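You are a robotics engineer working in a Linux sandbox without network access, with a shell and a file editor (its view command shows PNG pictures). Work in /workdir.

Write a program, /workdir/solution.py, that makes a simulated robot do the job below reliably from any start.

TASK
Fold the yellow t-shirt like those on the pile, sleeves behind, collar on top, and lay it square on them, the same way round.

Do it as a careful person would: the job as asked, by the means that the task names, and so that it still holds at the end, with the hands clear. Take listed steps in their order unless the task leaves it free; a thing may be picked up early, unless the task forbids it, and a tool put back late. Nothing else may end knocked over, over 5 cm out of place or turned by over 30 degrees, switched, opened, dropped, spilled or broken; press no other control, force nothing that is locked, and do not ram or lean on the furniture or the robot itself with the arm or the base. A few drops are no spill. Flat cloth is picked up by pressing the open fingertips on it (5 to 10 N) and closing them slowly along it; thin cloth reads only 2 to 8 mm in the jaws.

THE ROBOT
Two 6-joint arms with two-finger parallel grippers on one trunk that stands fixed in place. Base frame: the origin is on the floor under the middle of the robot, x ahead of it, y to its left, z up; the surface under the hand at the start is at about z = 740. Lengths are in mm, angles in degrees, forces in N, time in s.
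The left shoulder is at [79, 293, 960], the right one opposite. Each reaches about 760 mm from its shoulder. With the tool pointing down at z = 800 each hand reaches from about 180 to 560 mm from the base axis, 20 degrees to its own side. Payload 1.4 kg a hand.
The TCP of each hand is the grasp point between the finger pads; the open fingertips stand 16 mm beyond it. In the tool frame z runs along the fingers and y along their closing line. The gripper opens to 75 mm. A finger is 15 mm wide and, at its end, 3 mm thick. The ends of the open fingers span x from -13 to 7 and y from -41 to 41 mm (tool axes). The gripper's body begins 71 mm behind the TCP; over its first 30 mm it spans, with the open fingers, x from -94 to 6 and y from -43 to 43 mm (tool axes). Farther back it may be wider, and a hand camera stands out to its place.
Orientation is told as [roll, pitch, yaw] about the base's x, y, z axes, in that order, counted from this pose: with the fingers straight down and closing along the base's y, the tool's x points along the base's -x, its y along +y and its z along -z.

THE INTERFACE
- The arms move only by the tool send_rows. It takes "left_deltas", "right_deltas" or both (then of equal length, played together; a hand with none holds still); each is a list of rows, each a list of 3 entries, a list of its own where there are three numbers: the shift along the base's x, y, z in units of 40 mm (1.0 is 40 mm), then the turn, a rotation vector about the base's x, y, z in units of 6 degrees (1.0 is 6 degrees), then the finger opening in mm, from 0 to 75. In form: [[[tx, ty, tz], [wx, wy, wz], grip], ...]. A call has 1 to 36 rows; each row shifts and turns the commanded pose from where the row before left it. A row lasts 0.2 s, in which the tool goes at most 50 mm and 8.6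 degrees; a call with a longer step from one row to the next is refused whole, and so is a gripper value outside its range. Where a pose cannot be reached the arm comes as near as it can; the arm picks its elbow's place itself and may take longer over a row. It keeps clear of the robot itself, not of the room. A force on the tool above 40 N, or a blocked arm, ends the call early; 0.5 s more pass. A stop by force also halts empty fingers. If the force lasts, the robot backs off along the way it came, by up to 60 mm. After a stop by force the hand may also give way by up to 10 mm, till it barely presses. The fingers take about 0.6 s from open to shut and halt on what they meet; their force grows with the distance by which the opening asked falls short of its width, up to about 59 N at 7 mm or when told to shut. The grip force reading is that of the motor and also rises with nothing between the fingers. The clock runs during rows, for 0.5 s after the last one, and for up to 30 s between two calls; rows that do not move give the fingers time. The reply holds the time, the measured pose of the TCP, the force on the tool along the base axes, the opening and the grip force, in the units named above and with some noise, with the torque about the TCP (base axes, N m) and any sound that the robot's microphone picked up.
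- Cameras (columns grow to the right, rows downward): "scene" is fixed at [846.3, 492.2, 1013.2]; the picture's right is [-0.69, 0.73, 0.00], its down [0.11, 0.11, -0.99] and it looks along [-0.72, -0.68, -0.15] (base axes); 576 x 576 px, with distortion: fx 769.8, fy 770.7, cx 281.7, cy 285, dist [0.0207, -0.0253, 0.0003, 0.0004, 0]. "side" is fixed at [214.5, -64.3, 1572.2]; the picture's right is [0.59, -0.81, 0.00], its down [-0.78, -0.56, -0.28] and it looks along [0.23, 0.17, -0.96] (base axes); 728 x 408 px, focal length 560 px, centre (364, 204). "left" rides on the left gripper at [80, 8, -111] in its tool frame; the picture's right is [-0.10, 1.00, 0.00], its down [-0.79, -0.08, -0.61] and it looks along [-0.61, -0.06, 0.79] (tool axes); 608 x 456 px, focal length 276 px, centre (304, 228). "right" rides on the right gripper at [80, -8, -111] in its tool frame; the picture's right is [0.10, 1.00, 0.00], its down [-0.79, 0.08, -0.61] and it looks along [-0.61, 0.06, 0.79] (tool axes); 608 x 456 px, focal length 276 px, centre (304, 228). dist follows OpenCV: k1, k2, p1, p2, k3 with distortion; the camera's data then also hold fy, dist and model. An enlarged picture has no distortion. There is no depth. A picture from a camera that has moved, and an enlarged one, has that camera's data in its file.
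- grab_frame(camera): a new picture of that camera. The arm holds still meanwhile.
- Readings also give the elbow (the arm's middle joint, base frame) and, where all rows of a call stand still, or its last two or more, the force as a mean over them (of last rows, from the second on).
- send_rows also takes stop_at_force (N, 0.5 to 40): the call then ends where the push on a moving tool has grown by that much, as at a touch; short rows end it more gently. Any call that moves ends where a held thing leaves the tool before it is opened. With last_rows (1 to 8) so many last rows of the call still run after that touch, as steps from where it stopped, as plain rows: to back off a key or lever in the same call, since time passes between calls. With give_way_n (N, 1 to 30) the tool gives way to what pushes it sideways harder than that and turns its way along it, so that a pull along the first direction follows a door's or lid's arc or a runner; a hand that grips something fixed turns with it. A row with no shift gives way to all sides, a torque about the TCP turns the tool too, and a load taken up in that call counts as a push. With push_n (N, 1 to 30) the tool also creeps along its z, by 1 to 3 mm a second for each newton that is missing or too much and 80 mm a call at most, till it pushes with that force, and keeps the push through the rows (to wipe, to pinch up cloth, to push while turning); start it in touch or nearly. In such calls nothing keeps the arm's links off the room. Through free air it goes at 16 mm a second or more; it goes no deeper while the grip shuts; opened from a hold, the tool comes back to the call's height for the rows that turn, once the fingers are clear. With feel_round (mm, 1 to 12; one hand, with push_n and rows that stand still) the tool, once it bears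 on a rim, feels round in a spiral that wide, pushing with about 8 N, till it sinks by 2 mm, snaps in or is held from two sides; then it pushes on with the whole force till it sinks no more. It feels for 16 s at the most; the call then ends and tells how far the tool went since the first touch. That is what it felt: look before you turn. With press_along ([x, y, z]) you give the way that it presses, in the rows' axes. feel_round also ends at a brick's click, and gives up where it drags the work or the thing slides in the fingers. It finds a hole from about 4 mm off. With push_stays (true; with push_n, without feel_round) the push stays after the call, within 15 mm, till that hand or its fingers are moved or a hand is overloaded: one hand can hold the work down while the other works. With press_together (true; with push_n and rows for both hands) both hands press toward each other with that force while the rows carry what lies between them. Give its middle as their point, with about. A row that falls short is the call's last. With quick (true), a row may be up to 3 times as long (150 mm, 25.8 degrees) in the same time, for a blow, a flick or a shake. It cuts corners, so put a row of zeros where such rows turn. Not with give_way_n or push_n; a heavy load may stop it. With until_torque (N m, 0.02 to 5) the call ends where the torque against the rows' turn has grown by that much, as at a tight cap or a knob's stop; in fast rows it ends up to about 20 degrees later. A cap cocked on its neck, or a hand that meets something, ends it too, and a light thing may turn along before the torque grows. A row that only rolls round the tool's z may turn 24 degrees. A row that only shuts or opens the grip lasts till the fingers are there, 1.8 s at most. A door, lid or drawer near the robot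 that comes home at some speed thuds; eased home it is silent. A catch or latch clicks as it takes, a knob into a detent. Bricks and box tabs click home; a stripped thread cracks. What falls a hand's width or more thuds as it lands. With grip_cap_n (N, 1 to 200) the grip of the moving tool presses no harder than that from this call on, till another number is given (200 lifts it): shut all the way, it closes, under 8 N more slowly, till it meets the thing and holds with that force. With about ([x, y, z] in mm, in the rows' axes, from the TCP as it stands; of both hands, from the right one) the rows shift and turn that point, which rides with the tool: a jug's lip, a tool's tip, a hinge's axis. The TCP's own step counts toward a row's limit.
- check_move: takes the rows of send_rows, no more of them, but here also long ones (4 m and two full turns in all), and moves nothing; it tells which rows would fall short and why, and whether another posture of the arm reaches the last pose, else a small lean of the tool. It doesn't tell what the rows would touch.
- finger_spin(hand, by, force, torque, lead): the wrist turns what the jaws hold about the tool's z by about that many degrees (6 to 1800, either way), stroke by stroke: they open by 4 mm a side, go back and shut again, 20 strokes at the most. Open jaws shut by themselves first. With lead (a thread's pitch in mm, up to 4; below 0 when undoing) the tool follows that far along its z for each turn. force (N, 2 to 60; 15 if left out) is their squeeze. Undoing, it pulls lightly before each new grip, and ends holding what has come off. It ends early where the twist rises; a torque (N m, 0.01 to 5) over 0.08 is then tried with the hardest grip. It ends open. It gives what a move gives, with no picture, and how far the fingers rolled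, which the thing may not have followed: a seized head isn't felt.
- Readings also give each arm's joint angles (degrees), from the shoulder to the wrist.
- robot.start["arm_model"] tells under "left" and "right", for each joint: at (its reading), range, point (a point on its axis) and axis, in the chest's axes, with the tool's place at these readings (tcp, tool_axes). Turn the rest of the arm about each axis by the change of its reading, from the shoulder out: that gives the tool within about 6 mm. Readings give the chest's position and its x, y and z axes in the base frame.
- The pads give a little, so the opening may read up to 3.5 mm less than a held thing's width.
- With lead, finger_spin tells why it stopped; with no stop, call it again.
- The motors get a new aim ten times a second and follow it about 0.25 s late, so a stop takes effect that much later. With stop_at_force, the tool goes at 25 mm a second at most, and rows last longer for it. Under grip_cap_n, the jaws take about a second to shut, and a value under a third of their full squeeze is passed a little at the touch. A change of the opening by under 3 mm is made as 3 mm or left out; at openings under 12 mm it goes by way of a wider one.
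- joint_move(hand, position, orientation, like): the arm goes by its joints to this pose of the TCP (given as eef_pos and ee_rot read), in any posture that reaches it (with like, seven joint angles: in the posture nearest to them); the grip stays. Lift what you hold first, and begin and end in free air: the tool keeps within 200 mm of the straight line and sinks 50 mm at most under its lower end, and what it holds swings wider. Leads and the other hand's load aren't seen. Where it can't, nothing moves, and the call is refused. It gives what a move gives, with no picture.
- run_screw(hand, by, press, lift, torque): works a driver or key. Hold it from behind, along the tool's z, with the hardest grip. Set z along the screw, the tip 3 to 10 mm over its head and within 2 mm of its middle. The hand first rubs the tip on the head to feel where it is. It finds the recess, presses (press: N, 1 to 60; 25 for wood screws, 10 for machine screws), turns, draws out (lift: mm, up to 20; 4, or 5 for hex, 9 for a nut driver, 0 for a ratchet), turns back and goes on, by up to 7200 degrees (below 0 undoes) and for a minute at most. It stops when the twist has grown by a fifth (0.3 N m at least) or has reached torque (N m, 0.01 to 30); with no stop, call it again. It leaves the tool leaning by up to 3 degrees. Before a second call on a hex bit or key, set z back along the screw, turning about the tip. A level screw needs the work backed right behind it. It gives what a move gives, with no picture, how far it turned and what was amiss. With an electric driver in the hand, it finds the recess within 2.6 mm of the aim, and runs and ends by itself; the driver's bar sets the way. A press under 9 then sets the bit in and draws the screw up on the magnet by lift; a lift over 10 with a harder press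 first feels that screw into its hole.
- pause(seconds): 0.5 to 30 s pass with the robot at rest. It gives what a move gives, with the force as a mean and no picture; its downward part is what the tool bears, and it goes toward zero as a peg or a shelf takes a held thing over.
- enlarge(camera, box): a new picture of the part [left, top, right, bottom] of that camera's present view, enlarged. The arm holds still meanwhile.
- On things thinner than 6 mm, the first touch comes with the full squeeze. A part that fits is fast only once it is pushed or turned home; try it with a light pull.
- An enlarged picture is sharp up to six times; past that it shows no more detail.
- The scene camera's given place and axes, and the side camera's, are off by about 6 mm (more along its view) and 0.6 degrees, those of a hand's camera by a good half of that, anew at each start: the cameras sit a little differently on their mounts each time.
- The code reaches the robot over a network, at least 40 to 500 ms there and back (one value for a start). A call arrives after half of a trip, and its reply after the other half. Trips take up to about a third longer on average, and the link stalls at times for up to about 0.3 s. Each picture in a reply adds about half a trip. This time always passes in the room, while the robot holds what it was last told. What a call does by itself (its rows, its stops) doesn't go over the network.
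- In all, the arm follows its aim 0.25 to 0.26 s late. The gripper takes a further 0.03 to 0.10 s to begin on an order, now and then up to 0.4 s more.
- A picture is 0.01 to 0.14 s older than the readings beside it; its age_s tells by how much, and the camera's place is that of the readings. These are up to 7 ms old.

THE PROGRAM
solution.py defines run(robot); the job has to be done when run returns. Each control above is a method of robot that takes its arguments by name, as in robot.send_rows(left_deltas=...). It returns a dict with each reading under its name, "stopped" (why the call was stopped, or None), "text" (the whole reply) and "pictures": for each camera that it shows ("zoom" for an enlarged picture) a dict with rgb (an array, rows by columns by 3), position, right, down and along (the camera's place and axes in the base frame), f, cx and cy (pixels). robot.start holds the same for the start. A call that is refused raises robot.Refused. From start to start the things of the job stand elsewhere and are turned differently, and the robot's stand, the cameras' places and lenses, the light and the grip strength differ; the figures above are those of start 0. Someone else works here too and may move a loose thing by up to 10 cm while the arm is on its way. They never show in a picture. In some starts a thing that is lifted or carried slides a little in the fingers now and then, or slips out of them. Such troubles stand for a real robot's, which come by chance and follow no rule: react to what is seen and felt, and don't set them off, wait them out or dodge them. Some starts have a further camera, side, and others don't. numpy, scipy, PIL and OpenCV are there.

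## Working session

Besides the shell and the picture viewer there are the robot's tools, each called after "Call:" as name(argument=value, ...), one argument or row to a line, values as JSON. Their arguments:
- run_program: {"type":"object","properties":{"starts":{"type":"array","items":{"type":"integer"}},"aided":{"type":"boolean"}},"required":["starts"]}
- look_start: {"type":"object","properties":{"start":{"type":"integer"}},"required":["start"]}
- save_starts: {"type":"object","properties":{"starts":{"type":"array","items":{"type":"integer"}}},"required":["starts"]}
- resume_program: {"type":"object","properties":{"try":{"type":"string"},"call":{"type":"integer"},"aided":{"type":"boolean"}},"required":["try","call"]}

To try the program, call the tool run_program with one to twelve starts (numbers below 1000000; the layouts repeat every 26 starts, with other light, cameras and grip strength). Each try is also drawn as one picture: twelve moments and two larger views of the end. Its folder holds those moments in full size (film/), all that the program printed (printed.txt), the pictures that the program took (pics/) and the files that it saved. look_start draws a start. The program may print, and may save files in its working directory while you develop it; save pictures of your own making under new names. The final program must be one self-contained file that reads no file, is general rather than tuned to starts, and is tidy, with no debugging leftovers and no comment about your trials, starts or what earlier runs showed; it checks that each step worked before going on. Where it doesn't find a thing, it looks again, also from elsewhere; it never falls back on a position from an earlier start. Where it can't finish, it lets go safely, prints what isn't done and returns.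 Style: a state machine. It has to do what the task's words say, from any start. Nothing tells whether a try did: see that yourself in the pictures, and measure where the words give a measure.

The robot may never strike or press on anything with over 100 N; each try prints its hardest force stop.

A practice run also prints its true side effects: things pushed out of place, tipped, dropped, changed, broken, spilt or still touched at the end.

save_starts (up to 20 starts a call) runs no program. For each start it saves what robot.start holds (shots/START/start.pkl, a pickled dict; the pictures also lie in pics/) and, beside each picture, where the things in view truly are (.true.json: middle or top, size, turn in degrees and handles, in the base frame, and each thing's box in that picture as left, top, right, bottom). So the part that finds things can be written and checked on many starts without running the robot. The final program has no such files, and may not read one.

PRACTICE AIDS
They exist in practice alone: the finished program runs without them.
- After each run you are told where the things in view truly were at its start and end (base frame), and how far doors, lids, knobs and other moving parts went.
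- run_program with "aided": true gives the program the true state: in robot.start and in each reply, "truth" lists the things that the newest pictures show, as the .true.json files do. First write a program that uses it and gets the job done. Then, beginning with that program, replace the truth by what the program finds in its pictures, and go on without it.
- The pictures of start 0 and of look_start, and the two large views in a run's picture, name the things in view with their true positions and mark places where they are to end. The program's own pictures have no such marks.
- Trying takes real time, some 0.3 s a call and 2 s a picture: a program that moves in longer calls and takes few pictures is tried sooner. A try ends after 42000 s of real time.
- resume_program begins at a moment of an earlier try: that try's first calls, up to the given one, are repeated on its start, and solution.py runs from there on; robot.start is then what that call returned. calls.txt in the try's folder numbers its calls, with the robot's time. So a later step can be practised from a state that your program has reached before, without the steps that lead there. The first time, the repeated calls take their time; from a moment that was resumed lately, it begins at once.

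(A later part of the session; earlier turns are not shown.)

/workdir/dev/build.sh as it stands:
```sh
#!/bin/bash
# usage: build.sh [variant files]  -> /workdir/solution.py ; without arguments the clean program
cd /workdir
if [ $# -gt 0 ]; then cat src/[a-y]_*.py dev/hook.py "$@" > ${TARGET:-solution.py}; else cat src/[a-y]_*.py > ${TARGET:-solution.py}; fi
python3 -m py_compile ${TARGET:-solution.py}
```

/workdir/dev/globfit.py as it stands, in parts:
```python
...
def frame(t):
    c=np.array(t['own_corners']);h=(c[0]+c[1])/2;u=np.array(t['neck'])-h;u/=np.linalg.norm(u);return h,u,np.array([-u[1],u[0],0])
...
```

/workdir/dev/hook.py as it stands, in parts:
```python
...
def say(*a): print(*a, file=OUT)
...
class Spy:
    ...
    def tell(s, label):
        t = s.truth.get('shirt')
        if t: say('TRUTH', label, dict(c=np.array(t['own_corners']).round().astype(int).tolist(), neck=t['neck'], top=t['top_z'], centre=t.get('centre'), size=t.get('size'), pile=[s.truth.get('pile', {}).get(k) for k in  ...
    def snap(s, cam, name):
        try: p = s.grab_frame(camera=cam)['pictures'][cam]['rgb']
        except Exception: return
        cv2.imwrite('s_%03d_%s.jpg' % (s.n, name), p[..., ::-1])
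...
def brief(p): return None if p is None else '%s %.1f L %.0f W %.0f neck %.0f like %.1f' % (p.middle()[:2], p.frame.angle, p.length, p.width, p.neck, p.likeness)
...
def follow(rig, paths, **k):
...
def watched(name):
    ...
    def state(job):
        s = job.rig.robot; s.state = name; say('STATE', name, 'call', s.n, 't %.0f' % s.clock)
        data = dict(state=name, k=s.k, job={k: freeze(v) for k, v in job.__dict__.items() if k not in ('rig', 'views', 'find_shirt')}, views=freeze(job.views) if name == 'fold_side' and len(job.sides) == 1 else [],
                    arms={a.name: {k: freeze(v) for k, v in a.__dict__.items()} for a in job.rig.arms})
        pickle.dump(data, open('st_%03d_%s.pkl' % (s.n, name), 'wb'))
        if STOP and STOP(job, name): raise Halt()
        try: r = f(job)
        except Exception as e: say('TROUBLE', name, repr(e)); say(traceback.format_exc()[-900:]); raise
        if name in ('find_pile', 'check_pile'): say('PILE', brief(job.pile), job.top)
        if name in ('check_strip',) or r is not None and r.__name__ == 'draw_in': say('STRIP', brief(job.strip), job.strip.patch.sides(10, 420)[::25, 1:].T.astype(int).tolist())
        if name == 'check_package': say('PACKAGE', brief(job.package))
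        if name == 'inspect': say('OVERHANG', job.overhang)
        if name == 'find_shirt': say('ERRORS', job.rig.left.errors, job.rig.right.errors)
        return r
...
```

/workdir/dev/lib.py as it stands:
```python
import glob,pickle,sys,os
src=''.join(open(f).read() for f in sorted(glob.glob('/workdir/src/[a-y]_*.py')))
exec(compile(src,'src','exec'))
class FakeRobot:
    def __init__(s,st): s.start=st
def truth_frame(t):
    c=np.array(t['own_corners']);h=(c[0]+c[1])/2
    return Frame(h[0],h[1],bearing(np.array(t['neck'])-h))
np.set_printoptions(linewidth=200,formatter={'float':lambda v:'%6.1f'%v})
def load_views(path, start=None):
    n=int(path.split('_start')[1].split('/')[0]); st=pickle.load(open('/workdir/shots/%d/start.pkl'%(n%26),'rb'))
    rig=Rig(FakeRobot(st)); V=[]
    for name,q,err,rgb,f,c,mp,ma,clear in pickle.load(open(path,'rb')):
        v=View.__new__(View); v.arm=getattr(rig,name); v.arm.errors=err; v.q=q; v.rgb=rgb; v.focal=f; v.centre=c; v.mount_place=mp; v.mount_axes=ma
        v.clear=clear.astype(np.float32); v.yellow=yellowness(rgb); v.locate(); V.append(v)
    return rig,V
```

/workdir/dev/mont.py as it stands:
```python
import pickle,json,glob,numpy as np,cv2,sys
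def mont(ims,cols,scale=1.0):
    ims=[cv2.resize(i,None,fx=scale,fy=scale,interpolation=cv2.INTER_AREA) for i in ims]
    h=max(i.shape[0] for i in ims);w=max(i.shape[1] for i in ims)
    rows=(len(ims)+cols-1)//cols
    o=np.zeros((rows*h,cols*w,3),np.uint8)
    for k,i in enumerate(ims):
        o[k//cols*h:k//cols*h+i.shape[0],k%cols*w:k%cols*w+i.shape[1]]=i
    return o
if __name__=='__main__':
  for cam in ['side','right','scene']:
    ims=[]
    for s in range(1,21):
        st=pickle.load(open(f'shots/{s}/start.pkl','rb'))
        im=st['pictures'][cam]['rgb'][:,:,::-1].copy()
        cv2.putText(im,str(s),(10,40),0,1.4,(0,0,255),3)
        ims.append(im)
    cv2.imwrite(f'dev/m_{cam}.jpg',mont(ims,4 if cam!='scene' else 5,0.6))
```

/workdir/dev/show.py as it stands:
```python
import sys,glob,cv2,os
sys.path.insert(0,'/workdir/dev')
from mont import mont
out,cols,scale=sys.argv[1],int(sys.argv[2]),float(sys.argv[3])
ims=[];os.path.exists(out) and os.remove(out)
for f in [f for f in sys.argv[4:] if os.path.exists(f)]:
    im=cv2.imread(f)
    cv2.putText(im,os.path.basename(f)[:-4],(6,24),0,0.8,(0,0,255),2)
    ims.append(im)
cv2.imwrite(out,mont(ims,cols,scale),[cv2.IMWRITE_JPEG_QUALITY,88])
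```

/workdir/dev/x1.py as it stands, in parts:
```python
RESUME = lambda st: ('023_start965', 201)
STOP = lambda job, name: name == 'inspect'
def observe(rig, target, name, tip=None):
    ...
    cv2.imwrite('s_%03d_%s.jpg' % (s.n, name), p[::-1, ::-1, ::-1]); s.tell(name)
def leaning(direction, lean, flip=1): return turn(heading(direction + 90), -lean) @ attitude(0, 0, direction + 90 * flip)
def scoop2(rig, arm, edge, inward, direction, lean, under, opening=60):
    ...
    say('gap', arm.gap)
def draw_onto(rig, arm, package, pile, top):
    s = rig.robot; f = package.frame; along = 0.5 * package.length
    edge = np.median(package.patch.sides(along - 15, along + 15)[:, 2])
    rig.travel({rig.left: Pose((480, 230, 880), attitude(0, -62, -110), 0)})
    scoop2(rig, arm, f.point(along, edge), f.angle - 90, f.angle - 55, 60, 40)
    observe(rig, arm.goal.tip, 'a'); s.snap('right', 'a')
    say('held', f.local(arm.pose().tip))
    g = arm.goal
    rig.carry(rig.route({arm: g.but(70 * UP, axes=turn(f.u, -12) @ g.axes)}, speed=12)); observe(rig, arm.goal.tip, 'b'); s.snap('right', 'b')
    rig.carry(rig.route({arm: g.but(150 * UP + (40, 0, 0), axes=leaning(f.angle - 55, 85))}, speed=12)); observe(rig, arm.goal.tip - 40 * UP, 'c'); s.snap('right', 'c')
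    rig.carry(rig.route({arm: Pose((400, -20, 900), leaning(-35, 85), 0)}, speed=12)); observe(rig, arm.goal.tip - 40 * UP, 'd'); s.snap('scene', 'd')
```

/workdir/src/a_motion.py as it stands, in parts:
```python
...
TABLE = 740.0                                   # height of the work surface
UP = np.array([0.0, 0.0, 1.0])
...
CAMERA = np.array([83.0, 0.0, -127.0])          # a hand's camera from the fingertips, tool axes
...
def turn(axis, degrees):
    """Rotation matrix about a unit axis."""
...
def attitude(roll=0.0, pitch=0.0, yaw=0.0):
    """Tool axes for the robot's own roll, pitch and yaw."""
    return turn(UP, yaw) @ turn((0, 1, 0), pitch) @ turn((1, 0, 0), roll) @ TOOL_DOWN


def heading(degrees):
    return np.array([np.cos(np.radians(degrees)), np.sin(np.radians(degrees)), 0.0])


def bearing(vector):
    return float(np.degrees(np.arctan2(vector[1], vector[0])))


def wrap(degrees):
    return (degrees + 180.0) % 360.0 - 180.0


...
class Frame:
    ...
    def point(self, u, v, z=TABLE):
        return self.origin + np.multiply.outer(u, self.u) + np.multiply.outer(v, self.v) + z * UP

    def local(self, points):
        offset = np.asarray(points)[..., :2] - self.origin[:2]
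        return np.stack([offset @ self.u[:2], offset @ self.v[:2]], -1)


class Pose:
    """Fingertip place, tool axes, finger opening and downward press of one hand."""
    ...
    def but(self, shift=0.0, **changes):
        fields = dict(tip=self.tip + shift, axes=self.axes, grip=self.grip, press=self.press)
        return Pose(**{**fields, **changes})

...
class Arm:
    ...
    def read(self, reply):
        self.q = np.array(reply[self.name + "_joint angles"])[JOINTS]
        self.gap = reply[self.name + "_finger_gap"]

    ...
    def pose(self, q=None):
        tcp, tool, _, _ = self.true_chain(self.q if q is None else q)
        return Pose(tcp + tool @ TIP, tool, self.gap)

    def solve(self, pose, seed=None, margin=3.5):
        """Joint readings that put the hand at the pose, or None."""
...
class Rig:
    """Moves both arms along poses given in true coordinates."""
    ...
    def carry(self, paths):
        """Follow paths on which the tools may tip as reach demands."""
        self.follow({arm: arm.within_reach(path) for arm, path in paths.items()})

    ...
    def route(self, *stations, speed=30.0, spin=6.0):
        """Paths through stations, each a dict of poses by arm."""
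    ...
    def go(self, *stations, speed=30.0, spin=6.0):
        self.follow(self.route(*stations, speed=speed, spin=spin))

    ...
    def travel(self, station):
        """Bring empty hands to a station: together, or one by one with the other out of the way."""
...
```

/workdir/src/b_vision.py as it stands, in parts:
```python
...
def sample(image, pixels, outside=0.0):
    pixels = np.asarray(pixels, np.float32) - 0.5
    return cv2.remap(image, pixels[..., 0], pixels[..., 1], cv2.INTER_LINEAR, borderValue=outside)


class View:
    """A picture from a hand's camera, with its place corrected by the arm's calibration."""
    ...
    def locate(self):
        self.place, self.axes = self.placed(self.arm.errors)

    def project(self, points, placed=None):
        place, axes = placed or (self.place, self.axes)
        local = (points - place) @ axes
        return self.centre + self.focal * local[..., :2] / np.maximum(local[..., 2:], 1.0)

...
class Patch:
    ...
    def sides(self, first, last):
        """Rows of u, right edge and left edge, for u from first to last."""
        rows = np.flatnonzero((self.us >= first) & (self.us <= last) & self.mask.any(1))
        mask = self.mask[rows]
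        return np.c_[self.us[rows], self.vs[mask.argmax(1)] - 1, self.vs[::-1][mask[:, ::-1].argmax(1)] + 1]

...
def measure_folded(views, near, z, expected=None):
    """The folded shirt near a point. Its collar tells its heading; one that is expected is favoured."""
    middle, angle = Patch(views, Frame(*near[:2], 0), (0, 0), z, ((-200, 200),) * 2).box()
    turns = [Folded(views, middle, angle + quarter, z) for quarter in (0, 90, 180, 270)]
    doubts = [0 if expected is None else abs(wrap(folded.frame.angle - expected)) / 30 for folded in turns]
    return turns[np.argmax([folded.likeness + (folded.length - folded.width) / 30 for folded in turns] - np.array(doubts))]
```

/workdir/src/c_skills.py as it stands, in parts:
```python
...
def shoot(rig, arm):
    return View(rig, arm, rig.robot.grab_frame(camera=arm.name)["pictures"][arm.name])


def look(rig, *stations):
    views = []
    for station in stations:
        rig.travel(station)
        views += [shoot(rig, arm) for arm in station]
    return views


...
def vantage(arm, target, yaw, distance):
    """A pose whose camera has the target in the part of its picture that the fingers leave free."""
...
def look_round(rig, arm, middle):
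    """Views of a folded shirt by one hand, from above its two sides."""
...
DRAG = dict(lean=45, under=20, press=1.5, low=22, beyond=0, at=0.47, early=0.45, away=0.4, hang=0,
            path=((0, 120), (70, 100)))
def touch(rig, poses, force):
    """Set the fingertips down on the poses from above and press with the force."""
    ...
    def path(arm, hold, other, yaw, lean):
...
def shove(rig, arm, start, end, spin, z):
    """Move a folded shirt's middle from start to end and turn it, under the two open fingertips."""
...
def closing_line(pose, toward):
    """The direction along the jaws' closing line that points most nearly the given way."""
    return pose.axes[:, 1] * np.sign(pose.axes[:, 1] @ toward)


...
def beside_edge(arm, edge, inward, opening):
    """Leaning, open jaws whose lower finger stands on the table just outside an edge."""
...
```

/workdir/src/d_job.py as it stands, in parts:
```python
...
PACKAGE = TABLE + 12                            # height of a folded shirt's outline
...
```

```bash
cd /workdir; d=$(ls -d runs/* | tail -1); cut -c1-200 $d/out.txt | tail -40; python3 dev/show.py dev/v.jpg 3 0.7 $d/s_*.jpg
```

```text
  #232 joint t=346.3 l [329.3 248.6 966.3] [-0.4 1.6 1.9] g30.0 F[-0.1 -0.5 -1.0]  
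  #233 joint t=348.0 r [336.7 -243.9 962.4] [-1.0 -1.1 -2.5] g30.0 F[3.8 1.4 1.6]  
STATE check_package call 233 t 348
  #235 send_ t=351.4 r [253.8 -202.2 964.7] [2.3 -2.1 -57.9] g0.0 F[1.7 -0.2 1.1]  
  #238 send_ t=354.0 r [323.2 -179.9 963.3] [2.6 -2.1 -59.4] g0.0 F[-1.7 -0.2 -2.1]  
  #241 send_ t=361.3 r [343.3 -238.2 966.5] [-1.9 1.2 100.1] g0.0 F[-1.7 -1.4 -0.8]  
  #244 send_ t=363.8 r [277.3 -263.1 970.5] [-2.7 1.0 100.9] g0.0 F[1.3 -1.0 1.1]  
TRUTH 12_check_package {'c': [[375, -177, 750], [392, -223, 753], [299, -183, 757], [342, -268, 754]], 'neck': [406.0, -198.0, 742.0], 'top': 776.0, 'centre': [298.0, -224.0, 753.0], 'size': None, 'pi
PACKAGE [304.6 -221.3] 15.1 L 216 W 174 neck -3 like 2.1
STATE line_up call 245 t 364
STATE check_pile call 245 t 364
  #247 send_ t=367.7 r [324.8 -506.0 1006.6] [-2.7 1.7 50.8] g0.0 F[-3.1 0.8 -2.1]  
  #250 send_ t=370.4 r [373.2 -533.8 1008.8] [-7.8 0.5 50.6] g0.0 F[-2.2 1.8 -1.9]  
  #253 send_ t=377.8 r [402.3 -475.6 1003.4] [6.8 -3.2 -108.5] g0.0 F[2.9 -1.1 1.7]  
  #256 send_ t=380.2 r [358.7 -447.6 1007.1] [2.0 -2.0 -109.5] g0.0 F[2.2 -1.0 1.4]  
TRUTH 13_check_pile {'c': [[375, -177, 750], [392, -223, 753], [299, -183, 757], [342, -268, 754]], 'neck': [406.0, -198.0, 742.0], 'top': 776.0, 'centre': [298.0, -224.0, 753.0], 'size': None, 'pile'
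PILE [376.0 -499.9] 18.6 L 214 W 174 neck 2 like 2.2 797.9403789575933
STATE lay_on call 257 t 380
TROUBLE lay_on Trouble('the left hand does not reach [480.0 230.0 880.0]')
Traceback (most recent call last):
  File "solution.py", line 1372, in state
    try: r = f(job)
             ~^^^^^
  File "solution.py", line 1253, in lay_on
    draw_onto(self.rig, self.arm, self.package, self.pile, self.top)
    ~~~~~~~~~^^^^^^^^^^^^^^^^^^^^^^^^^^^^^^^^^^^^^^^^^^^^^^^^^^^^^^^
  File "solution.py", line 1421, in draw_onto
    rig.travel({rig.left: Pose((480, 230, 880), attitude(0, -62, -110), 0)})
    ~~~~~~~~~~^^^^^^^^^^^^^^^^^^^^^^^^^^^^^^^^^^^^^^^^^^^^^^^^^^^^^^^^^^^^^^
  File "solution.py", line 350, in travel
    station = {arm: arm.within_reach([pose], arm.zero)[0] for arm, pose in station.items()}
                    ~~~~~~~~~~~~~~~~^^^^^^^^^^^^^^^^^^
  File "solution.py", line 196, in within_reach
    raise Trouble(f"the {self.name} hand does not reach {np.round(pose.tip)}")
<run_path>.Trouble: the left hand does not reach [480.0 230.0 880.0]

  #258 send_ t=383.8 l [329.3 248.6 966.3] [-0.4 1.5 1.9] g30.0 F[-0.5 0.0 0.3]  
  #259 send_ t=386.1 r [356.5 -446.4 1006.8] [1.6 -1.9 -109.5] g30.0 F[3.3 -2.0 1.3]  
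  #260 joint t=387.3 l [329.3 248.6 966.3] [-0.4 1.5 1.9] g30.0 F[0.2 -0.2 0.1]  
  #261 joint t=388.9 r [336.4 -243.8 961.9] [-0.9 -1.0 -2.3] g30.0 F[3.0 0.7 1.1]  Traceback (most recent call last):
  File "/workdir/dev/show.py", line 10, in <module>
    cv2.imwrite(out,mont(ims,cols,scale),[cv2.IMWRITE_JPEG_QUALITY,88])
                    ~~~~^^^^^^^^^^^^^^^^
  File "/workdir/dev/mont.py", line 4, in mont
    h=max(i.shape[0] for i in ims);w=max(i.shape[1] for i in ims)
ValueError: max() iterable argument is empty
```

View /workdir/dev/v.jpg

```text
The path /workdir/dev/v.jpg does not exist. Please provide a valid path.
```

```bash
cd /workdir && cat > dev/obs.py <<'EOF'
def observer(arm, target, camera):
    target, camera = np.array(target, float), np.array(camera, float)
    for back in np.arange(0, 0.8, 0.05):
        c = camera + back * (np.array([300, arm.side * 200, 1000]) - camera); d = target - c
        down = np.degrees(np.arctan2(-d[2], np.linalg.norm(d[:2])))
        for dy, up in ((0, 14), (25, 8), (-25, 8), (35, 0), (-35, 0)):
            axes = attitude(0, -(90 - down - up), bearing(d) + dy); pose = Pose(c - axes @ CAMERA, axes, 0)
            if pose.tip[2] > 790 and arm.solve(pose, arm.zero, margin=6) is not None: return pose
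def observe(rig, target, name, half=150):
    o = rig.left; s = rig.robot
    if getattr(s, 'oq', None) is None or np.abs(s.oq.q - o.q).max() > 1: s.oq = shoot(rig, o)
    v = s.oq; x, y = v.project(np.array(target, float)); h = int(np.clip(276 * half / ((target - v.place) @ v.axes[:, 2]), 50, 200))
    x, y = int(np.clip(x, h * 1.2 + 1, 607 - h * 1.2)), int(np.clip(y, h, 456 - h))
    p = s.enlarge(camera='left', box=[int(x - h * 1.2), y - h, int(x + h * 1.2), y + h])['pictures']['zoom']['rgb']
    cv2.imwrite('s_%03d_%s.jpg' % (s.n, name), p[::-1, ::-1, ::-1] if v.axes[2, 1] > 0 else p[..., ::-1]); s.tell(name)
EOF
cat > dev/t8.py <<'EOF'
import sys; sys.path.insert(0,'/workdir/dev')
from lib import *
exec(open('/workdir/dev/obs.py').read())
st=pickle.load(open('/workdir/shots/3/start.pkl','rb')); rig=Rig(FakeRobot(st)); a=rig.left
v=View(rig,a,st['pictures']['left']); print(v.mount_place,v.mount_axes*100, v.place, a.pose().tip)
for t,c in (((330,-150,800),(520,150,900)),((377,-499,850),(330,-50,950)),((377,-499,850),(560,0,950))):
    p=observer(a,t,c); v.q=a.solve(p,a.zero); v.locate(); print(p.tip,v.place,v.project(np.array(t,float)),v.axes[:,1])
EOF
python3 dev/t8.py
```

```text
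[  80.8    7.8 -111.8] [[  -9.7  -78.6  -61.0]
 [  99.5   -7.8   -5.9]
 [  -0.1  -61.3   79.0]] [ 227.9  132.2 1063.8] [ 311.2  122.1  935.8]
[ 500.9    1.6  924.9] [ 527.8  150.1  899.5] [ 161.9   77.3] [  -0.0    0.3    1.0]
[ 345.7 -199.9  967.6] [ 337.6  -48.1  949.6] [ 305.8  107.0] [  -0.1    0.2    1.0]
[ 595.9 -135.5 1008.1] [ 567.3    2.9  949.3] [  65.1   27.2] [  -0.2    0.4    0.9]
```

```bash
cd /workdir && python3 - <<'EOF'
s=open('dev/x1.py').read()
a=s.index('def observe'); b=s.index('def leaning')
s=s[:a]+s[b:]
s=s.replace("Pose((480, 230, 880), attitude(0, -62, -110), 0)","observer(rig.left, (330, -120, 820), (560, 200, 900))")
s=s.replace("name == 'inspect'","name != 'lay_on'").replace("(400, -20, 900)","(380, -70, 900)")
open('dev/x1.py','w').write(s)
EOF
dev/build.sh dev/obs.py dev/x1.py; rm -rf runs/025* runs/026*
cat > dev/last.sh <<'EOF'
#!/bin/bash
cd /workdir; d=$(ls -d runs/* | tail -1); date; echo $d
grep -v '^  #' $d/out.txt | sed "s/'size': None, //; s/\.0//g" | cut -c1-230 | tail -${3:-24}; python3 dev/show.py dev/v.jpg ${1:-4} ${2:-0.55} $d/s_*.jpg
EOF
chmod +x dev/last.sh; cat dev/mont.py
```

```text
import pickle,json,glob,numpy as np,cv2,sys
def mont(ims,cols,scale=1.0):
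    ims=[cv2.resize(i,None,fx=scale,fy=scale,interpolation=cv2.INTER_AREA) for i in ims]
    h=max(i.shape[0] for i in ims);w=max(i.shape[1] for i in ims)
    rows=(len(ims)+cols-1)//cols
    o=np.zeros((rows*h,cols*w,3),np.uint8)
    for k,i in enumerate(ims):
        o[k//cols*h:k//cols*h+i.shape[0],k%cols*w:k%cols*w+i.shape[1]]=i
    return o
if __name__=='__main__':
  for cam in ['side','right','scene']:
    ims=[]
    for s in range(1,21):
        st=pickle.load(open(f'shots/{s}/start.pkl','rb'))
        im=st['pictures'][cam]['rgb'][:,:,::-1].copy()
        cv2.putText(im,str(s),(10,40),0,1.4,(0,0,255),3)
        ims.append(im)
    cv2.imwrite(f'dev/m_{cam}.jpg',mont(ims,4 if cam!='scene' else 5,0.6))
```

Call:
resume_program(
  try="023_start965",
  call=201,
  aided=true,
)

```text
start 965: the program ran to its end; ended at 323 s after 10 calls; force stops 0; side effects: none; picture: runs/027_start965/film.png
truly, at the start (base frame, mm): yellow t-shirt middle [415.0, -22.0, 742.0], its own corners (two of the hem, then the upper outer ends) [[170.0, -168.0, 742.0], [198.0, 164.0, 742.0], [551.0, 220.0, 743.0], [508.0, -283.0, 743.0]], the middle of its top edge [617.0, -38.0, 742.0], 100% lying open; folded yellow t-shirt middle [382.0, -492.0, 792.0], turned -72.0 degrees; folded yellow t-shirt middle [388.0, -497.0, 771.0], turned -71.0 degrees; folded yellow t-shirt middle [391.0, -488.0, 750.0], turned -73.0 degrees
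truly, at the end (base frame, mm): yellow t-shirt middle [298.0, -224.0, 753.0], its own corners (two of the hem, then the upper outer ends) [[375.0, -177.0, 750.0], [392.0, -223.0, 753.0], [299.0, -183.0, 757.0], [342.0, -268.0, 754.0]], the middle of its top edge [406.0, -198.0, 742.0], 26% lying open; folded yellow t-shirt middle [382.0, -492.0, 792.0], turned -72.0 degrees; folded yellow t-shirt middle [388.0, -497.0, 771.0], turned -71.0 degrees; folded yellow t-shirt middle [391.0, -488.0, 750.0], turned -73.0 degrees
Trouble in lay_on: right hand out of reach, approached as far as the arm can: row 1 (row 1: the arm would meet the robot's body; short by 28.0 mm and 2.0 degrees)
```

```bash
cd /workdir && dev/last.sh
```

```text
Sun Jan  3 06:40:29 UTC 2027
runs/027_start965
STATE lay_on call 201 t 0
TROUBLE lay_on Trouble("right hand out of reach, approached as far as the arm can: row 1 (row 1: the arm would meet the robot's body; short by 28 mm and 2 degrees)")
^^^^^^^^^^^^^^^^^^^^^^^^^^^^^^^^^^^^^^^^^^^^^^^^^^^^
  File "solution.py", line 1420, in scoop2
    touch(rig, {arm: pose}, 2); say('touch', arm.pose().tip - pose.tip)
    ~~~~~^^^^^^^^^^^^^^^^^^^^^
  File "solution.py", line 783, in touch
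    rig.go({arm: pose.but(22 * UP) for arm, pose in poses.items()})
    ~~~~~~^^^^^^^^^^^^^^^^^^^^^^^^^^^^^^^^^^^^^^^^^^^^^^^^^^^^^^^^^
  File "solution.py", line 320, in go
    self.follow(self.route(*stations, speed=speed, spin=spin))
    ~~~~~~~~~~~^^^^^^^^^^^^^^^^^^^^^^^^^^^^^^^^^^^^^^^^^^^^^^^
  File "solution.py", line 1361, in follow
    _follow(rig, paths, **k)
    ~~~~~~~^^^^^^^^^^^^^^^^^
  File "solution.py", line 277, in follow
    raise Trouble(str(reply["stopped"] or short[0]))
<run_path>.Trouble: right hand out of reach, approached as far as the arm can: row 1 (row 1: the arm would meet the robot's body; short by 28 mm and 2 degrees)

STATE check_package call 211 t 322Traceback (most recent call last):
  File "/workdir/dev/show.py", line 10, in <module>
    cv2.imwrite(out,mont(ims,cols,scale),[cv2.IMWRITE_JPEG_QUALITY,88])
                    ~~~~^^^^^^^^^^^^^^^^
  File "/workdir/dev/mont.py", line 4, in mont
    h=max(i.shape[0] for i in ims);w=max(i.shape[1] for i in ims)
ValueError: max() iterable argument is empty
```

View /workdir/dev/v.jpg

```text
The path /workdir/dev/v.jpg does not exist. Please provide a valid path.
```

```bash
cd /workdir && python3 - <<'EOF'
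s=open('dev/x1.py').read()
s=s[:s.index('def draw_onto')]+'''
def draw_onto(rig, arm, package, pile, top):
    s = rig.robot
    shove(rig, arm, package.middle(), np.array([455, -185, 740.]), 30, TABLE + 8)
    middle = np.array([455, -185, PACKAGE + 12]); package = measure_folded(look_round(rig, arm, middle), middle, PACKAGE, 45); say(brief(package))
    f = package.frame; along = 0.5 * package.length
    edge = np.median(package.patch.sides(along - 15, along + 15)[:, 2])
    rig.travel({rig.left: observer(rig.left, (430, -160, 820), (560, 200, 900))})
    scoop2(rig, arm, f.point(along, edge), f.angle - 90, f.angle - 65, 60, 40)
    observe(rig, arm.goal.tip, 'a'); s.snap('right', 'a')
    say('held', f.local(arm.pose().tip))
    g = arm.goal
    rig.carry(rig.route({arm: g.but(70 * UP, axes=turn(f.u, -12) @ g.axes)}, speed=12)); observe(rig, arm.goal.tip, 'b'); s.snap('right', 'b')
    rig.carry(rig.route({arm: g.but(150 * UP - 40 * f.v, axes=leaning(f.angle - 65, 85))}, speed=12)); observe(rig, arm.goal.tip - 40 * UP, 'c'); s.snap('right', 'c')
    rig.carry(rig.route({arm: Pose((420, -70, 900), leaning(-20, 85), 0)}, speed=12)); observe(rig, arm.goal.tip - 40 * UP, 'd'); s.snap('scene', 'd')
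'''
open('dev/x1.py','w').write(s)
EOF
sed -i 's/say(traceback.format_exc()\[-900:\]); raise/say([t.name for t in traceback.extract_tb(e.__traceback__)][2:]); raise/' dev/hook.py
dev/build.sh dev/obs.py dev/x1.py; rm -rf runs/027*
```

```text
(no output)
```

Call:
resume_program(
  try="023_start965",
  call=201,
  aided=true,
)

```text
start 965: the program ran to its end; ended at 357 s after 33 calls; force stops 0; side effects: wj tee is still touched; picture: runs/028_start965/film.png
truly, at the start (base frame, mm): yellow t-shirt middle [415.0, -22.0, 742.0], its own corners (two of the hem, then the upper outer ends) [[170.0, -168.0, 742.0], [198.0, 164.0, 742.0], [551.0, 220.0, 743.0], [508.0, -283.0, 743.0]], the middle of its top edge [617.0, -38.0, 742.0], 100% lying open; folded yellow t-shirt middle [382.0, -492.0, 792.0], turned -72.0 degrees; folded yellow t-shirt middle [388.0, -497.0, 771.0], turned -71.0 degrees; folded yellow t-shirt middle [391.0, -488.0, 750.0], turned -73.0 degrees
truly, at the end (base frame, mm): yellow t-shirt middle [456.0, -196.0, 754.0], its own corners (two of the hem, then the upper outer ends) [[499.0, -118.0, 750.0], [539.0, -152.0, 753.0], [439.0, -161.0, 752.0], [516.0, -215.0, 754.0]], the middle of its top edge [537.0, -122.0, 742.0], 25% lying open; folded yellow t-shirt middle [391.0, -488.0, 750.0], turned -73.0 degrees; folded yellow t-shirt middle [382.0, -492.0, 792.0], turned -72.0 degrees; folded yellow t-shirt middle [388.0, -497.0, 771.0], turned -71.0 degrees; sealed bead pot middle [760.0, 400.0, 779.0], turned 90.0 degrees
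CRASH AttributeError("'function' object has no attribute 'q'")
```

```bash
cd /workdir && dev/last.sh
```

```text
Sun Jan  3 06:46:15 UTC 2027
runs/028_start965
TRUTH under {'c': [[499, -118, 750], [537, -151, 753], [442, -164, 756], [514, -214, 754]], 'neck': [536, -122, 742], 'top': 784, 'centre': [456, -197, 754], 'pile': [[382, -492, 792], -72]}
gap 4.8
TROUBLE lay_on AttributeError("'function' object has no attribute 'q'")
['draw_onto', 'observe']
Traceback (most recent call last):
  File "solution.py", line 1393, in run
    try: (job or Job(spy)).run()
         ~~~~~~~~~~~~~~~~~~~~~^^
  File "solution.py", line 1076, in run
    state = state()
  File "solution.py", line 1372, in state
    try: r = f(job)
             ~^^^^^
  File "solution.py", line 1253, in lay_on
    draw_onto(self.rig, self.arm, self.package, self.pile, self.top)
    ~~~~~~~~~^^^^^^^^^^^^^^^^^^^^^^^^^^^^^^^^^^^^^^^^^^^^^^^^^^^^^^^
  File "solution.py", line 1436, in draw_onto
    observe(rig, arm.goal.tip, 'a'); s.snap('right', 'a')
    ~~~~~~~^^^^^^^^^^^^^^^^^^^^^^^^
  File "solution.py", line 1406, in observe
    if getattr(s, 'oq', None) is None or np.abs(s.oq.q - o.q).max() > 1: s.oq = shoot(rig, o)
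                                                ^^^^^^
AttributeError: 'function' object has no attribute 'q'
```

View /workdir/dev/v.jpg

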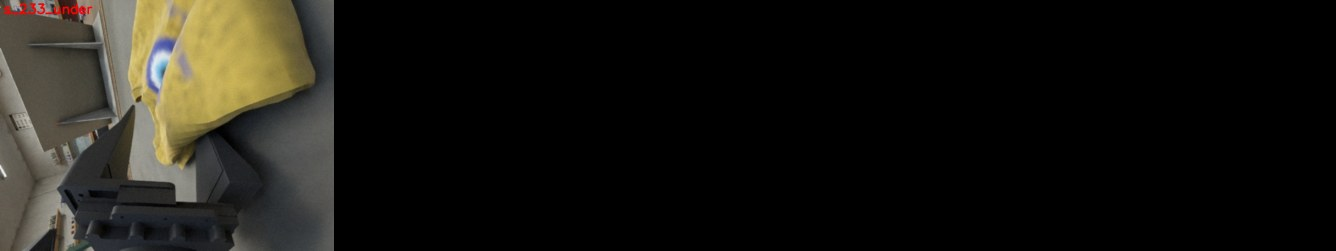

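```bash
cd /workdir && sed -i "s/getattr(s, 'oq', None)/s.__dict__.get('oq')/" dev/obs.py; grep -v TRUTH runs/028*/out.txt | cut -c1-160 | tail -32 | head -16; dev/build.sh dev/obs.py dev/x1.py; rm -rf runs/028*
```

```text
  #226 send_ t=343.5 r [350.7 -138.8 805.1] [-61.2 2.0 73.4] g60.5 F[-0.3 0.2 0.6]  
  #227 send_ t=344.9 r [356.8 -131.0 808.5] [-62.1 -0.6 73.3] g60.5 F[0.4 -0.5 -2.2]  
  #228 send_ t=346.2 r [355.2 -132.2 810.7] [-61.7 -0.2 73.2] g60.5 F[0.4 0.0 -1.4]  
  #229 send_ t=348.9 r [355.5 -130.3 784.9] [-61.8 -0.4 73.4] g60.5 F[-1.7 -2.7 2.2]  
  #230 send_ t=350.3 r [356.0 -130.9 784.4] [-61.9 -0.4 73.3] g60.2 F[-2.3 -0.3 4.8]  
touch [0.4 1.0 -3.7]
  #231 send_ t=351.6 r [353.7 -133.1 785.1] [-61.8 0.1 73.3] g60.5 F[1.0 1.9 -1.8]  
  #232 send_ t=354.4 r [414.0 -151.8 790.8] [-62.6 0.1 72.6] g60.5 F[-1.3 -0.3 2.0]  
  #234 send_ t=357.2 r [405.2 -146.1 776.8] [-62.5 -0.2 73.1] g4.8 F[0.0 -0.4 2.7]  
gap 4.8
TROUBLE lay_on AttributeError("'function' object has no attribute 'q'")
['draw_onto', 'observe']
Traceback (most recent call last):
  File "solution.py", line 1393, in run
    try: (job or Job(spy)).run()
         ~~~~~~~~~~~~~~~~~~~~~^^
```

Call:
resume_program(
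  try="023_start965",
  call=201,
  aided=true,
)

```text
start 965: the program ran to its end; ended at 369 s after 43 calls; force stops 0; side effects: wj tee is still touched; picture: runs/029_start965/film.png
truly, at the start (base frame, mm): yellow t-shirt middle [415.0, -22.0, 742.0], its own corners (two of the hem, then the upper outer ends) [[170.0, -168.0, 742.0], [198.0, 164.0, 742.0], [551.0, 220.0, 743.0], [508.0, -283.0, 743.0]], the middle of its top edge [617.0, -38.0, 742.0], 100% lying open; folded yellow t-shirt middle [382.0, -492.0, 792.0], turned -72.0 degrees; folded yellow t-shirt middle [388.0, -497.0, 771.0], turned -71.0 degrees; folded yellow t-shirt middle [391.0, -488.0, 750.0], turned -73.0 degrees
truly, at the end (base frame, mm): yellow t-shirt middle [433.0, -85.0, 840.0], its own corners (two of the hem, then the upper outer ends) [[462.0, -31.0, 834.0], [491.0, -22.0, 766.0], [434.0, -70.0, 895.0], [467.0, -74.0, 812.0]], the middle of its top edge [496.0, -36.0, 825.0], 14% lying open; folded yellow t-shirt middle [382.0, -492.0, 792.0], turned -72.0 degrees
```

```bash
cd /workdir && dev/last.sh 3 0.7 12
```

```text
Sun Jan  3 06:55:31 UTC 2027
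runs/029_start965
STATE lay_on call 201 t 0
TRUTH 10_lay_on {'c': [[484, -113, 750], [523, -144, 753], [424, -162, 752], [506, -208, 754]], 'neck': [521, -115, 742], 'top': 775, 'centre': [445, -194, 753], 'pile': [[382, -492, 792], -72]}
[449.4 -188.8] 47.3 L 214 W 174 neck -3 like 2.2
touch [-0.2 0.9 -3.2]
TRUTH under {'c': [[499, -118, 750], [538, -151, 753], [441, -163, 754], [515, -215, 754]], 'neck': [537, -122, 742], 'top': 785, 'centre': [456, -197, 754], 'pile': [[382, -492, 792], -72]}
gap 4.8
TRUTH a {'c': [[498, -118, 750], [537, -151, 753], [437, -162, 749], [515, -214, 754]], 'neck': [535, -121, 742], 'top': 786, 'centre': [455, -196, 754], 'pile': [[382, -492, 792], -72]}
held [108.5 44.7]
TRUTH b {'c': [[472, -118, 760], [519, -142, 758], [432, -161, 813], [497, -203, 755]], 'neck': [501, -121, 744], 'top': 841, 'centre': [443, -189, 779], 'pile': [[382, -492, 792], -72]}
TRUTH c {'c': [[488, -147, 832], [515, -136, 768], [459, -187, 892], [494, -193, 810]], 'neck': [522, -149, 823], 'top': 913, 'centre': [459, -203, 838], 'pile': [[382, -492, 792], -72]}
TRUTH d {'c': [[462, -31, 834], [491, -22, 766], [434, -70, 895], [467, -74, 813]], 'neck': [496, -36, 825], 'top': 915, 'centre': [433, -85, 840], 'pile': [[382, -492, 792], -72]}
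STATE inspect call 244 t 367
```

View /workdir/dev/v.jpg

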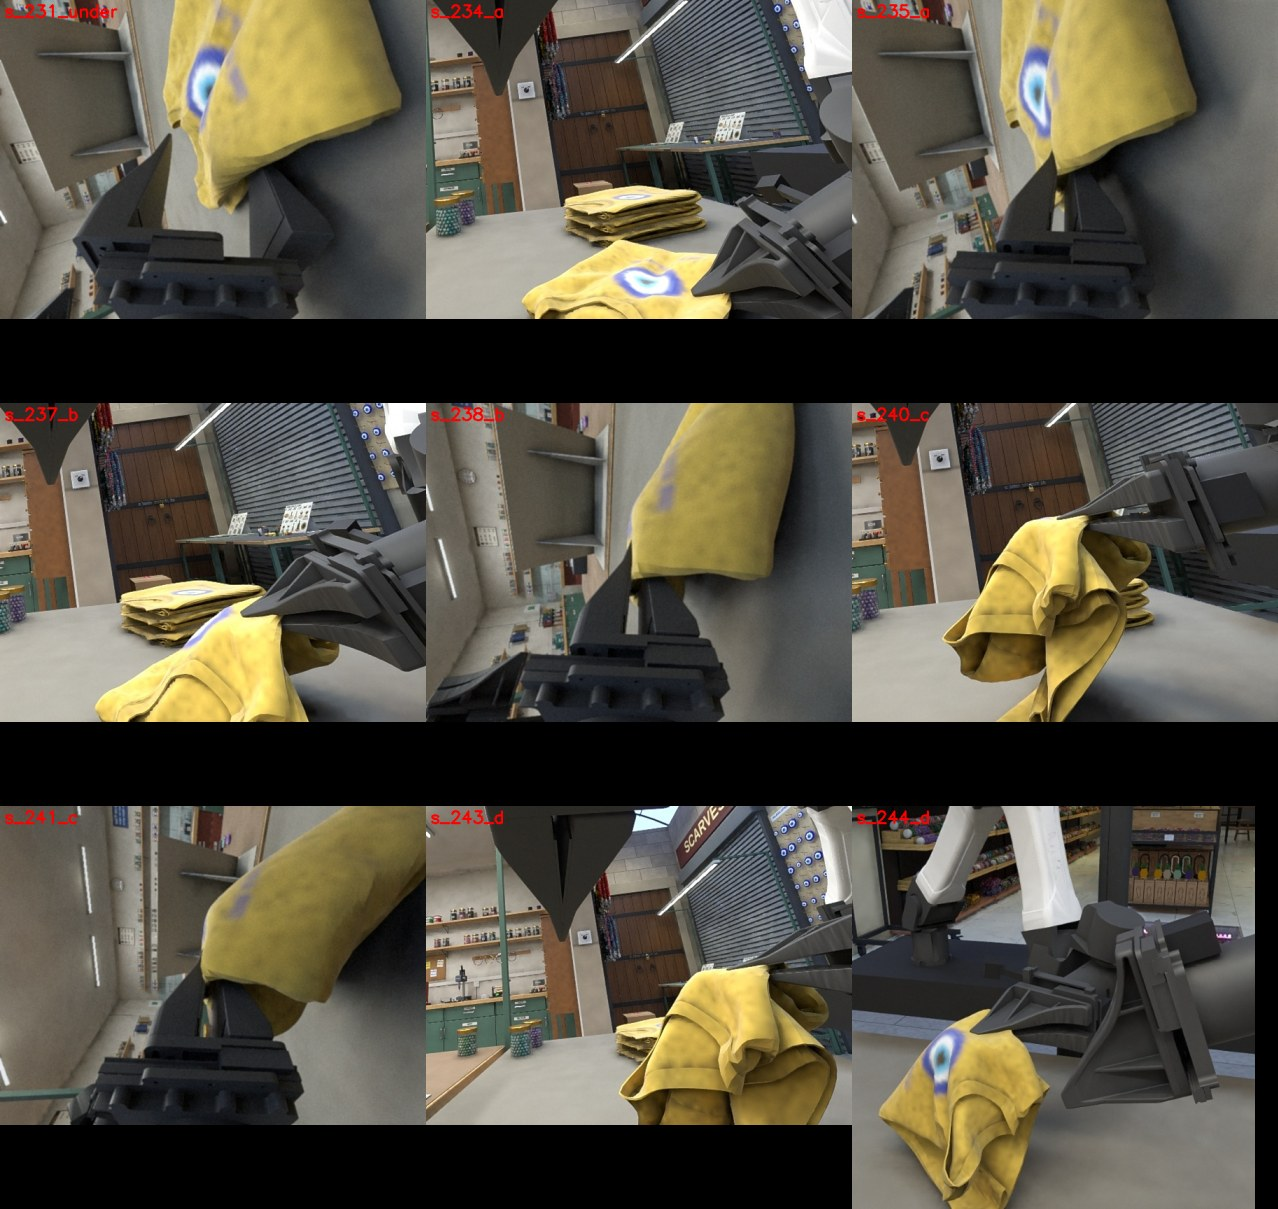

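```bash
cd /workdir && rm -rf runs/029*; ls runs/*/v_*inspect.pkl | tr '\n' ' '; python3 dev/sheet.py 023 check_package:-1,inspect:0
```

```text
runs/023_start1021/v_11_inspect.pkl runs/023_start1021/v_12_inspect.pkl runs/023_start1021/v_13_inspect.pkl runs/023_start1078/v_11_inspect.pkl runs/023_start1108/v_15_inspect.pkl runs/023_start1137/v_12_inspect.pkl runs/023_start1137/v_13_inspect.pkl runs/023_start1137/v_14_inspect.pkl runs/023_start1219/v_15_inspect.pkl runs/023_start1219/v_16_inspect.pkl runs/023_start1219/v_17_inspect.pkl runs/023_start1246/v_12_inspect.pkl runs/023_start938/v_11_inspect.pkl runs/023_start938/v_12_inspect.pkl runs/023_start938/v_13_inspect.pkl runs/023_start965/v_10_inspect.pkl runs/023_start965/v_11_inspect.pkl runs/023_start965/v_12_inspect.pkl runs/023_start994/v_12_inspect.pkl runs/023_start994/v_13_inspect.pkl runs/023_start994/v_14_inspect.pkl 
```

View /workdir/dev/v.jpg

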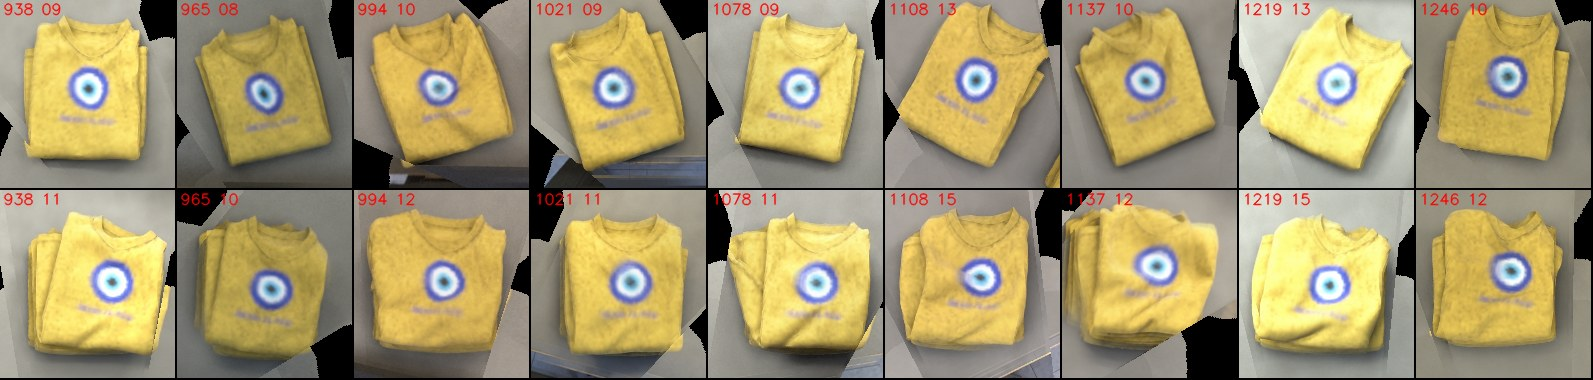

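```bash
cd /workdir && cat >> dev/obs.py <<'EOF'
def report(s, frame, length, label):
    t, p = s.truth['shirt'], s.truth['pile']; L = lambda q: (frame.local(np.array(q, float)) - (length / 2, 0)).round().astype(int).tolist()
    say('REP', label, 'hem', L(t['own_corners'][:2]), 'slv', L(t['own_corners'][2:]), 'neck', L(t['neck']), 'c', L(t['centre']), 'z', [int(c[2]) for c in t['own_corners']], int(t['top_z']), 'pile', L(p['centre']), p['yaw'])
def topview(V, f, span, z, cell=0.75, power=12):
    P = f.point(*np.meshgrid(np.arange(span[0][1], span[0][0], -cell), np.arange(span[1][1], span[1][0], -cell), indexing='ij'), z); im = tot = 0
    for v in V:
        px, o = v.project(P), P - v.place
        w = (sample(v.clear, px) > .99) * (o @ v.axes[:, 2] > 30) * (o[..., 2] ** 2 / (o ** 2).sum(-1)) ** power
        im = im + w[..., None] * sample(v.rgb, px); tot = tot + w
    return np.ascontiguousarray((im / np.maximum(tot, 1e-30)[..., None]).astype(np.uint8)[..., ::-1])
def final(rig, arm, pile, top):
    s = rig.robot; m = np.r_[pile.middle()[:2], top + 22]
    V = look(rig, {arm: vantage(arm, m, bearing(m - arm.points[0]), 300)})
    cv2.imwrite('s_%03d_top.jpg' % s.n, topview(V, pile.frame, ((-60, 280), (-170, 170)), top + 20)); report(s, pile.frame, pile.length, 'final')
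    observe(rig, m, 'end', 130)
def scoop(rig, arm, pose, way):
    touch(rig, {arm: pose}, 2)
    clear = arm.pose().tip[2] + 2.5 - arm.goal.tip[2]
    rig.follow({arm: [arm.goal.but(clear * UP, press=0)] * 2})
    rig.go({arm: arm.goal.but((14 + DRAG["under"]) * way + 2.5 * UP)}, speed=6)
    rig.follow({arm: [arm.goal.but(2 * t * UP, grip=(1 - t) * pose.grip) for t in np.arange(1, 7) / 6]})
    say('gap', arm.gap)
EOF
sed -i 's/; s.tell(name)$//' dev/obs.py
cat > dev/x2.py <<'EOF'
RESUME = lambda st: ('023_start965', 201)
STOP = lambda job, name: name != 'lay_on'
X = dict(at=0.47, path=((-70, 25, 0), (0, 55, 0), (40, 85, 0), (80, 115, 0), (115, 85, 0), (140, 52, 0), (158, 22, 0)))
def draw_onto(rig, arm, package, pile, top):
    s = rig.robot; side, along = arm.side, X["at"] * package.length
    inward = package.frame.angle - side * 90
    edge = np.median(package.patch.sides(along - 15, along + 15)[:, 1])
    pose = beside_edge(arm, package.frame.point(along, edge), inward, 55)
    rig.travel({arm: pose.but(70 * UP), rig.left: observer(rig.left, (360, -420, 830), (500, 20, 900))})
    scoop(rig, arm, pose, heading(inward))
    observe(rig, arm.goal.tip + 20 * UP, 'grip', 110); report(s, package.frame, package.length, 'grip')
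    start, spin = arm.goal, wrap(pile.frame.angle - package.frame.angle)
    along, held = package.frame.local(arm.pose().tip); say('held', along, held)
    for k, (across, height, upright) in enumerate(X['path']):
        tip = pile.frame.point(along + (pile.length - package.length) / 2, side * (across - pile.width / 2), top + height)
        rig.carry(rig.route({arm: Pose(tip, turn(pile.frame.u, side * upright) @ turn(UP, spin) @ start.axes, 0)}, speed=16))
        observe(rig, pile.frame.point(110, 60 if across < 60 else 10, top + 25), str(across), 130); report(s, pile.frame, pile.length, str(across) + str(pile.frame.local(arm.pose().tip)))
    upper = closing_line(arm.goal, UP - 0.3 * side * pile.frame.v)
    back = DRAG["away"] * side * pile.frame.v - arm.goal.axes[:, 2]
    path = [arm.goal.but(k / 2 * upper[2] * UP, grip=k) for k in (14, 22, 30)]
    path += [path[-1].but(k * back / np.linalg.norm(back)) for k in (8, 18, 30, 45)]
    rig.carry({arm: path + [path[-1].but(k * UP) for k in (15, 30)]})
    final(rig, arm, pile, top)
EOF
dev/build.sh dev/obs.py dev/x2.py; sed -i "s/grep -v '^  #' \$d/grep -v '^  #\\\\|^TRUTH' \$d/" dev/last.sh; cat dev/last.sh
```

```text
#!/bin/bash
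cd /workdir; d=$(ls -d runs/* | tail -1); date; echo $d
grep -v '^  #\|^TRUTH' $d/out.txt | sed "s/'size': None, //; s/\.0//g" | cut -c1-230 | tail -${3:-24}; python3 dev/show.py dev/v.jpg ${1:-4} ${2:-0.55} $d/s_*.jpg
```

Call:
resume_program(
  try="023_start965",
  call=201,
  aided=true,
)

```text
start 965: the program ran to its end; ended at 350 s after 31 calls; force stops 0; side effects: none; picture: runs/030_start965/film.png
truly, at the start (base frame, mm): yellow t-shirt middle [415.0, -22.0, 742.0], its own corners (two of the hem, then the upper outer ends) [[170.0, -168.0, 742.0], [198.0, 164.0, 742.0], [551.0, 220.0, 743.0], [508.0, -283.0, 743.0]], the middle of its top edge [617.0, -38.0, 742.0], 100% lying open; folded yellow t-shirt middle [382.0, -492.0, 792.0], turned -72.0 degrees; folded yellow t-shirt middle [388.0, -497.0, 771.0], turned -71.0 degrees; folded yellow t-shirt middle [391.0, -488.0, 750.0], turned -73.0 degrees
truly, at the end (base frame, mm): yellow t-shirt middle [395.0, -517.0, 816.0], its own corners (two of the hem, then the upper outer ends) [[483.0, -459.0, 810.0], [489.0, -523.0, 817.0], [403.0, -470.0, 817.0], [434.0, -561.0, 821.0]], the middle of its top edge [498.0, -500.0, 804.0], 25% lying open; folded yellow t-shirt middle [382.0, -492.0, 792.0], turned -72.0 degrees; folded yellow t-shirt middle [388.0, -497.0, 771.0], turned -71.0 degrees; folded yellow t-shirt middle [391.0, -488.0, 750.0], turned -73.0 degrees
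```

```bash
cd /workdir && dev/last.sh 4 0.6 14
```

```text
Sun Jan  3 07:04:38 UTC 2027
runs/030_start965
STATE lay_on call 201 t 0
gap 8.2
REP grip hem [[79, 25], [84, -25]] slv [[4, 38], [24, -49]] neck [104, -5] c [-6, 0] z [750, 753, 757, 766] 790 pile [5, -282] -72
held 995154535892021 -49.724189110979054
REP -70[101.7 155.2] hem [[87, 198], [77, 154]] slv [[14, 216], [27, 160]] neck [94, 162] c [0, 187] z [762, 786, 760, 830] 854 pile [7, 5] -72
REP 0[97.5 88.3] hem [[88, 125], [83, 93]] slv [[15, 137], [23, 94]] neck [97, 87] c [0, 115] z [784, 823, 774, 861] 887 pile [7, 5] -72
REP 40[97.9 49.8] hem [[97, 85], [81, 45]] slv [[24, 108], [23, 57]] neck [97, 48] c [4, 79] z [823, 860, 810, 898] 927 pile [7, 5] -72
REP 80[100.1 6.9] hem [[99, 25], [76, -5]] slv [[29, 62], [21, 20]] neck [86, -6] c [6, 37] z [844, 893, 837, 927] 959 pile [7, 5] -72
REP 115[99.4 -27.2] hem [[110, 7], [81, -36]] slv [[33, 32], [24, -17]] neck [94, -33] c [8, 6] z [816, 863, 821, 898] 930 pile [7, 5] -72
REP 140[100.9 -53.1] hem [[112, 5], [87, -53]] slv [[33, 24], [27, -43]] neck [103, -40] c [10, -9] z [811, 831, 818, 866] 897 pile [7, 5] -72
REP 158[100.9 -69.3] hem [[113, 5], [94, -59]] slv [[34, 20], [29, -62]] neck [110, -42] c [11, -19] z [810, 817, 817, 838] 870 pile [7, 5] -72
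REP final hem [[113, 5], [99, -58]] slv [[34, 20], [34, -77]] neck [115, -39] c [12, -22] z [810, 817, 817, 821] 839 pile [7, 5] -72
STATE inspect call 232 t 348
```

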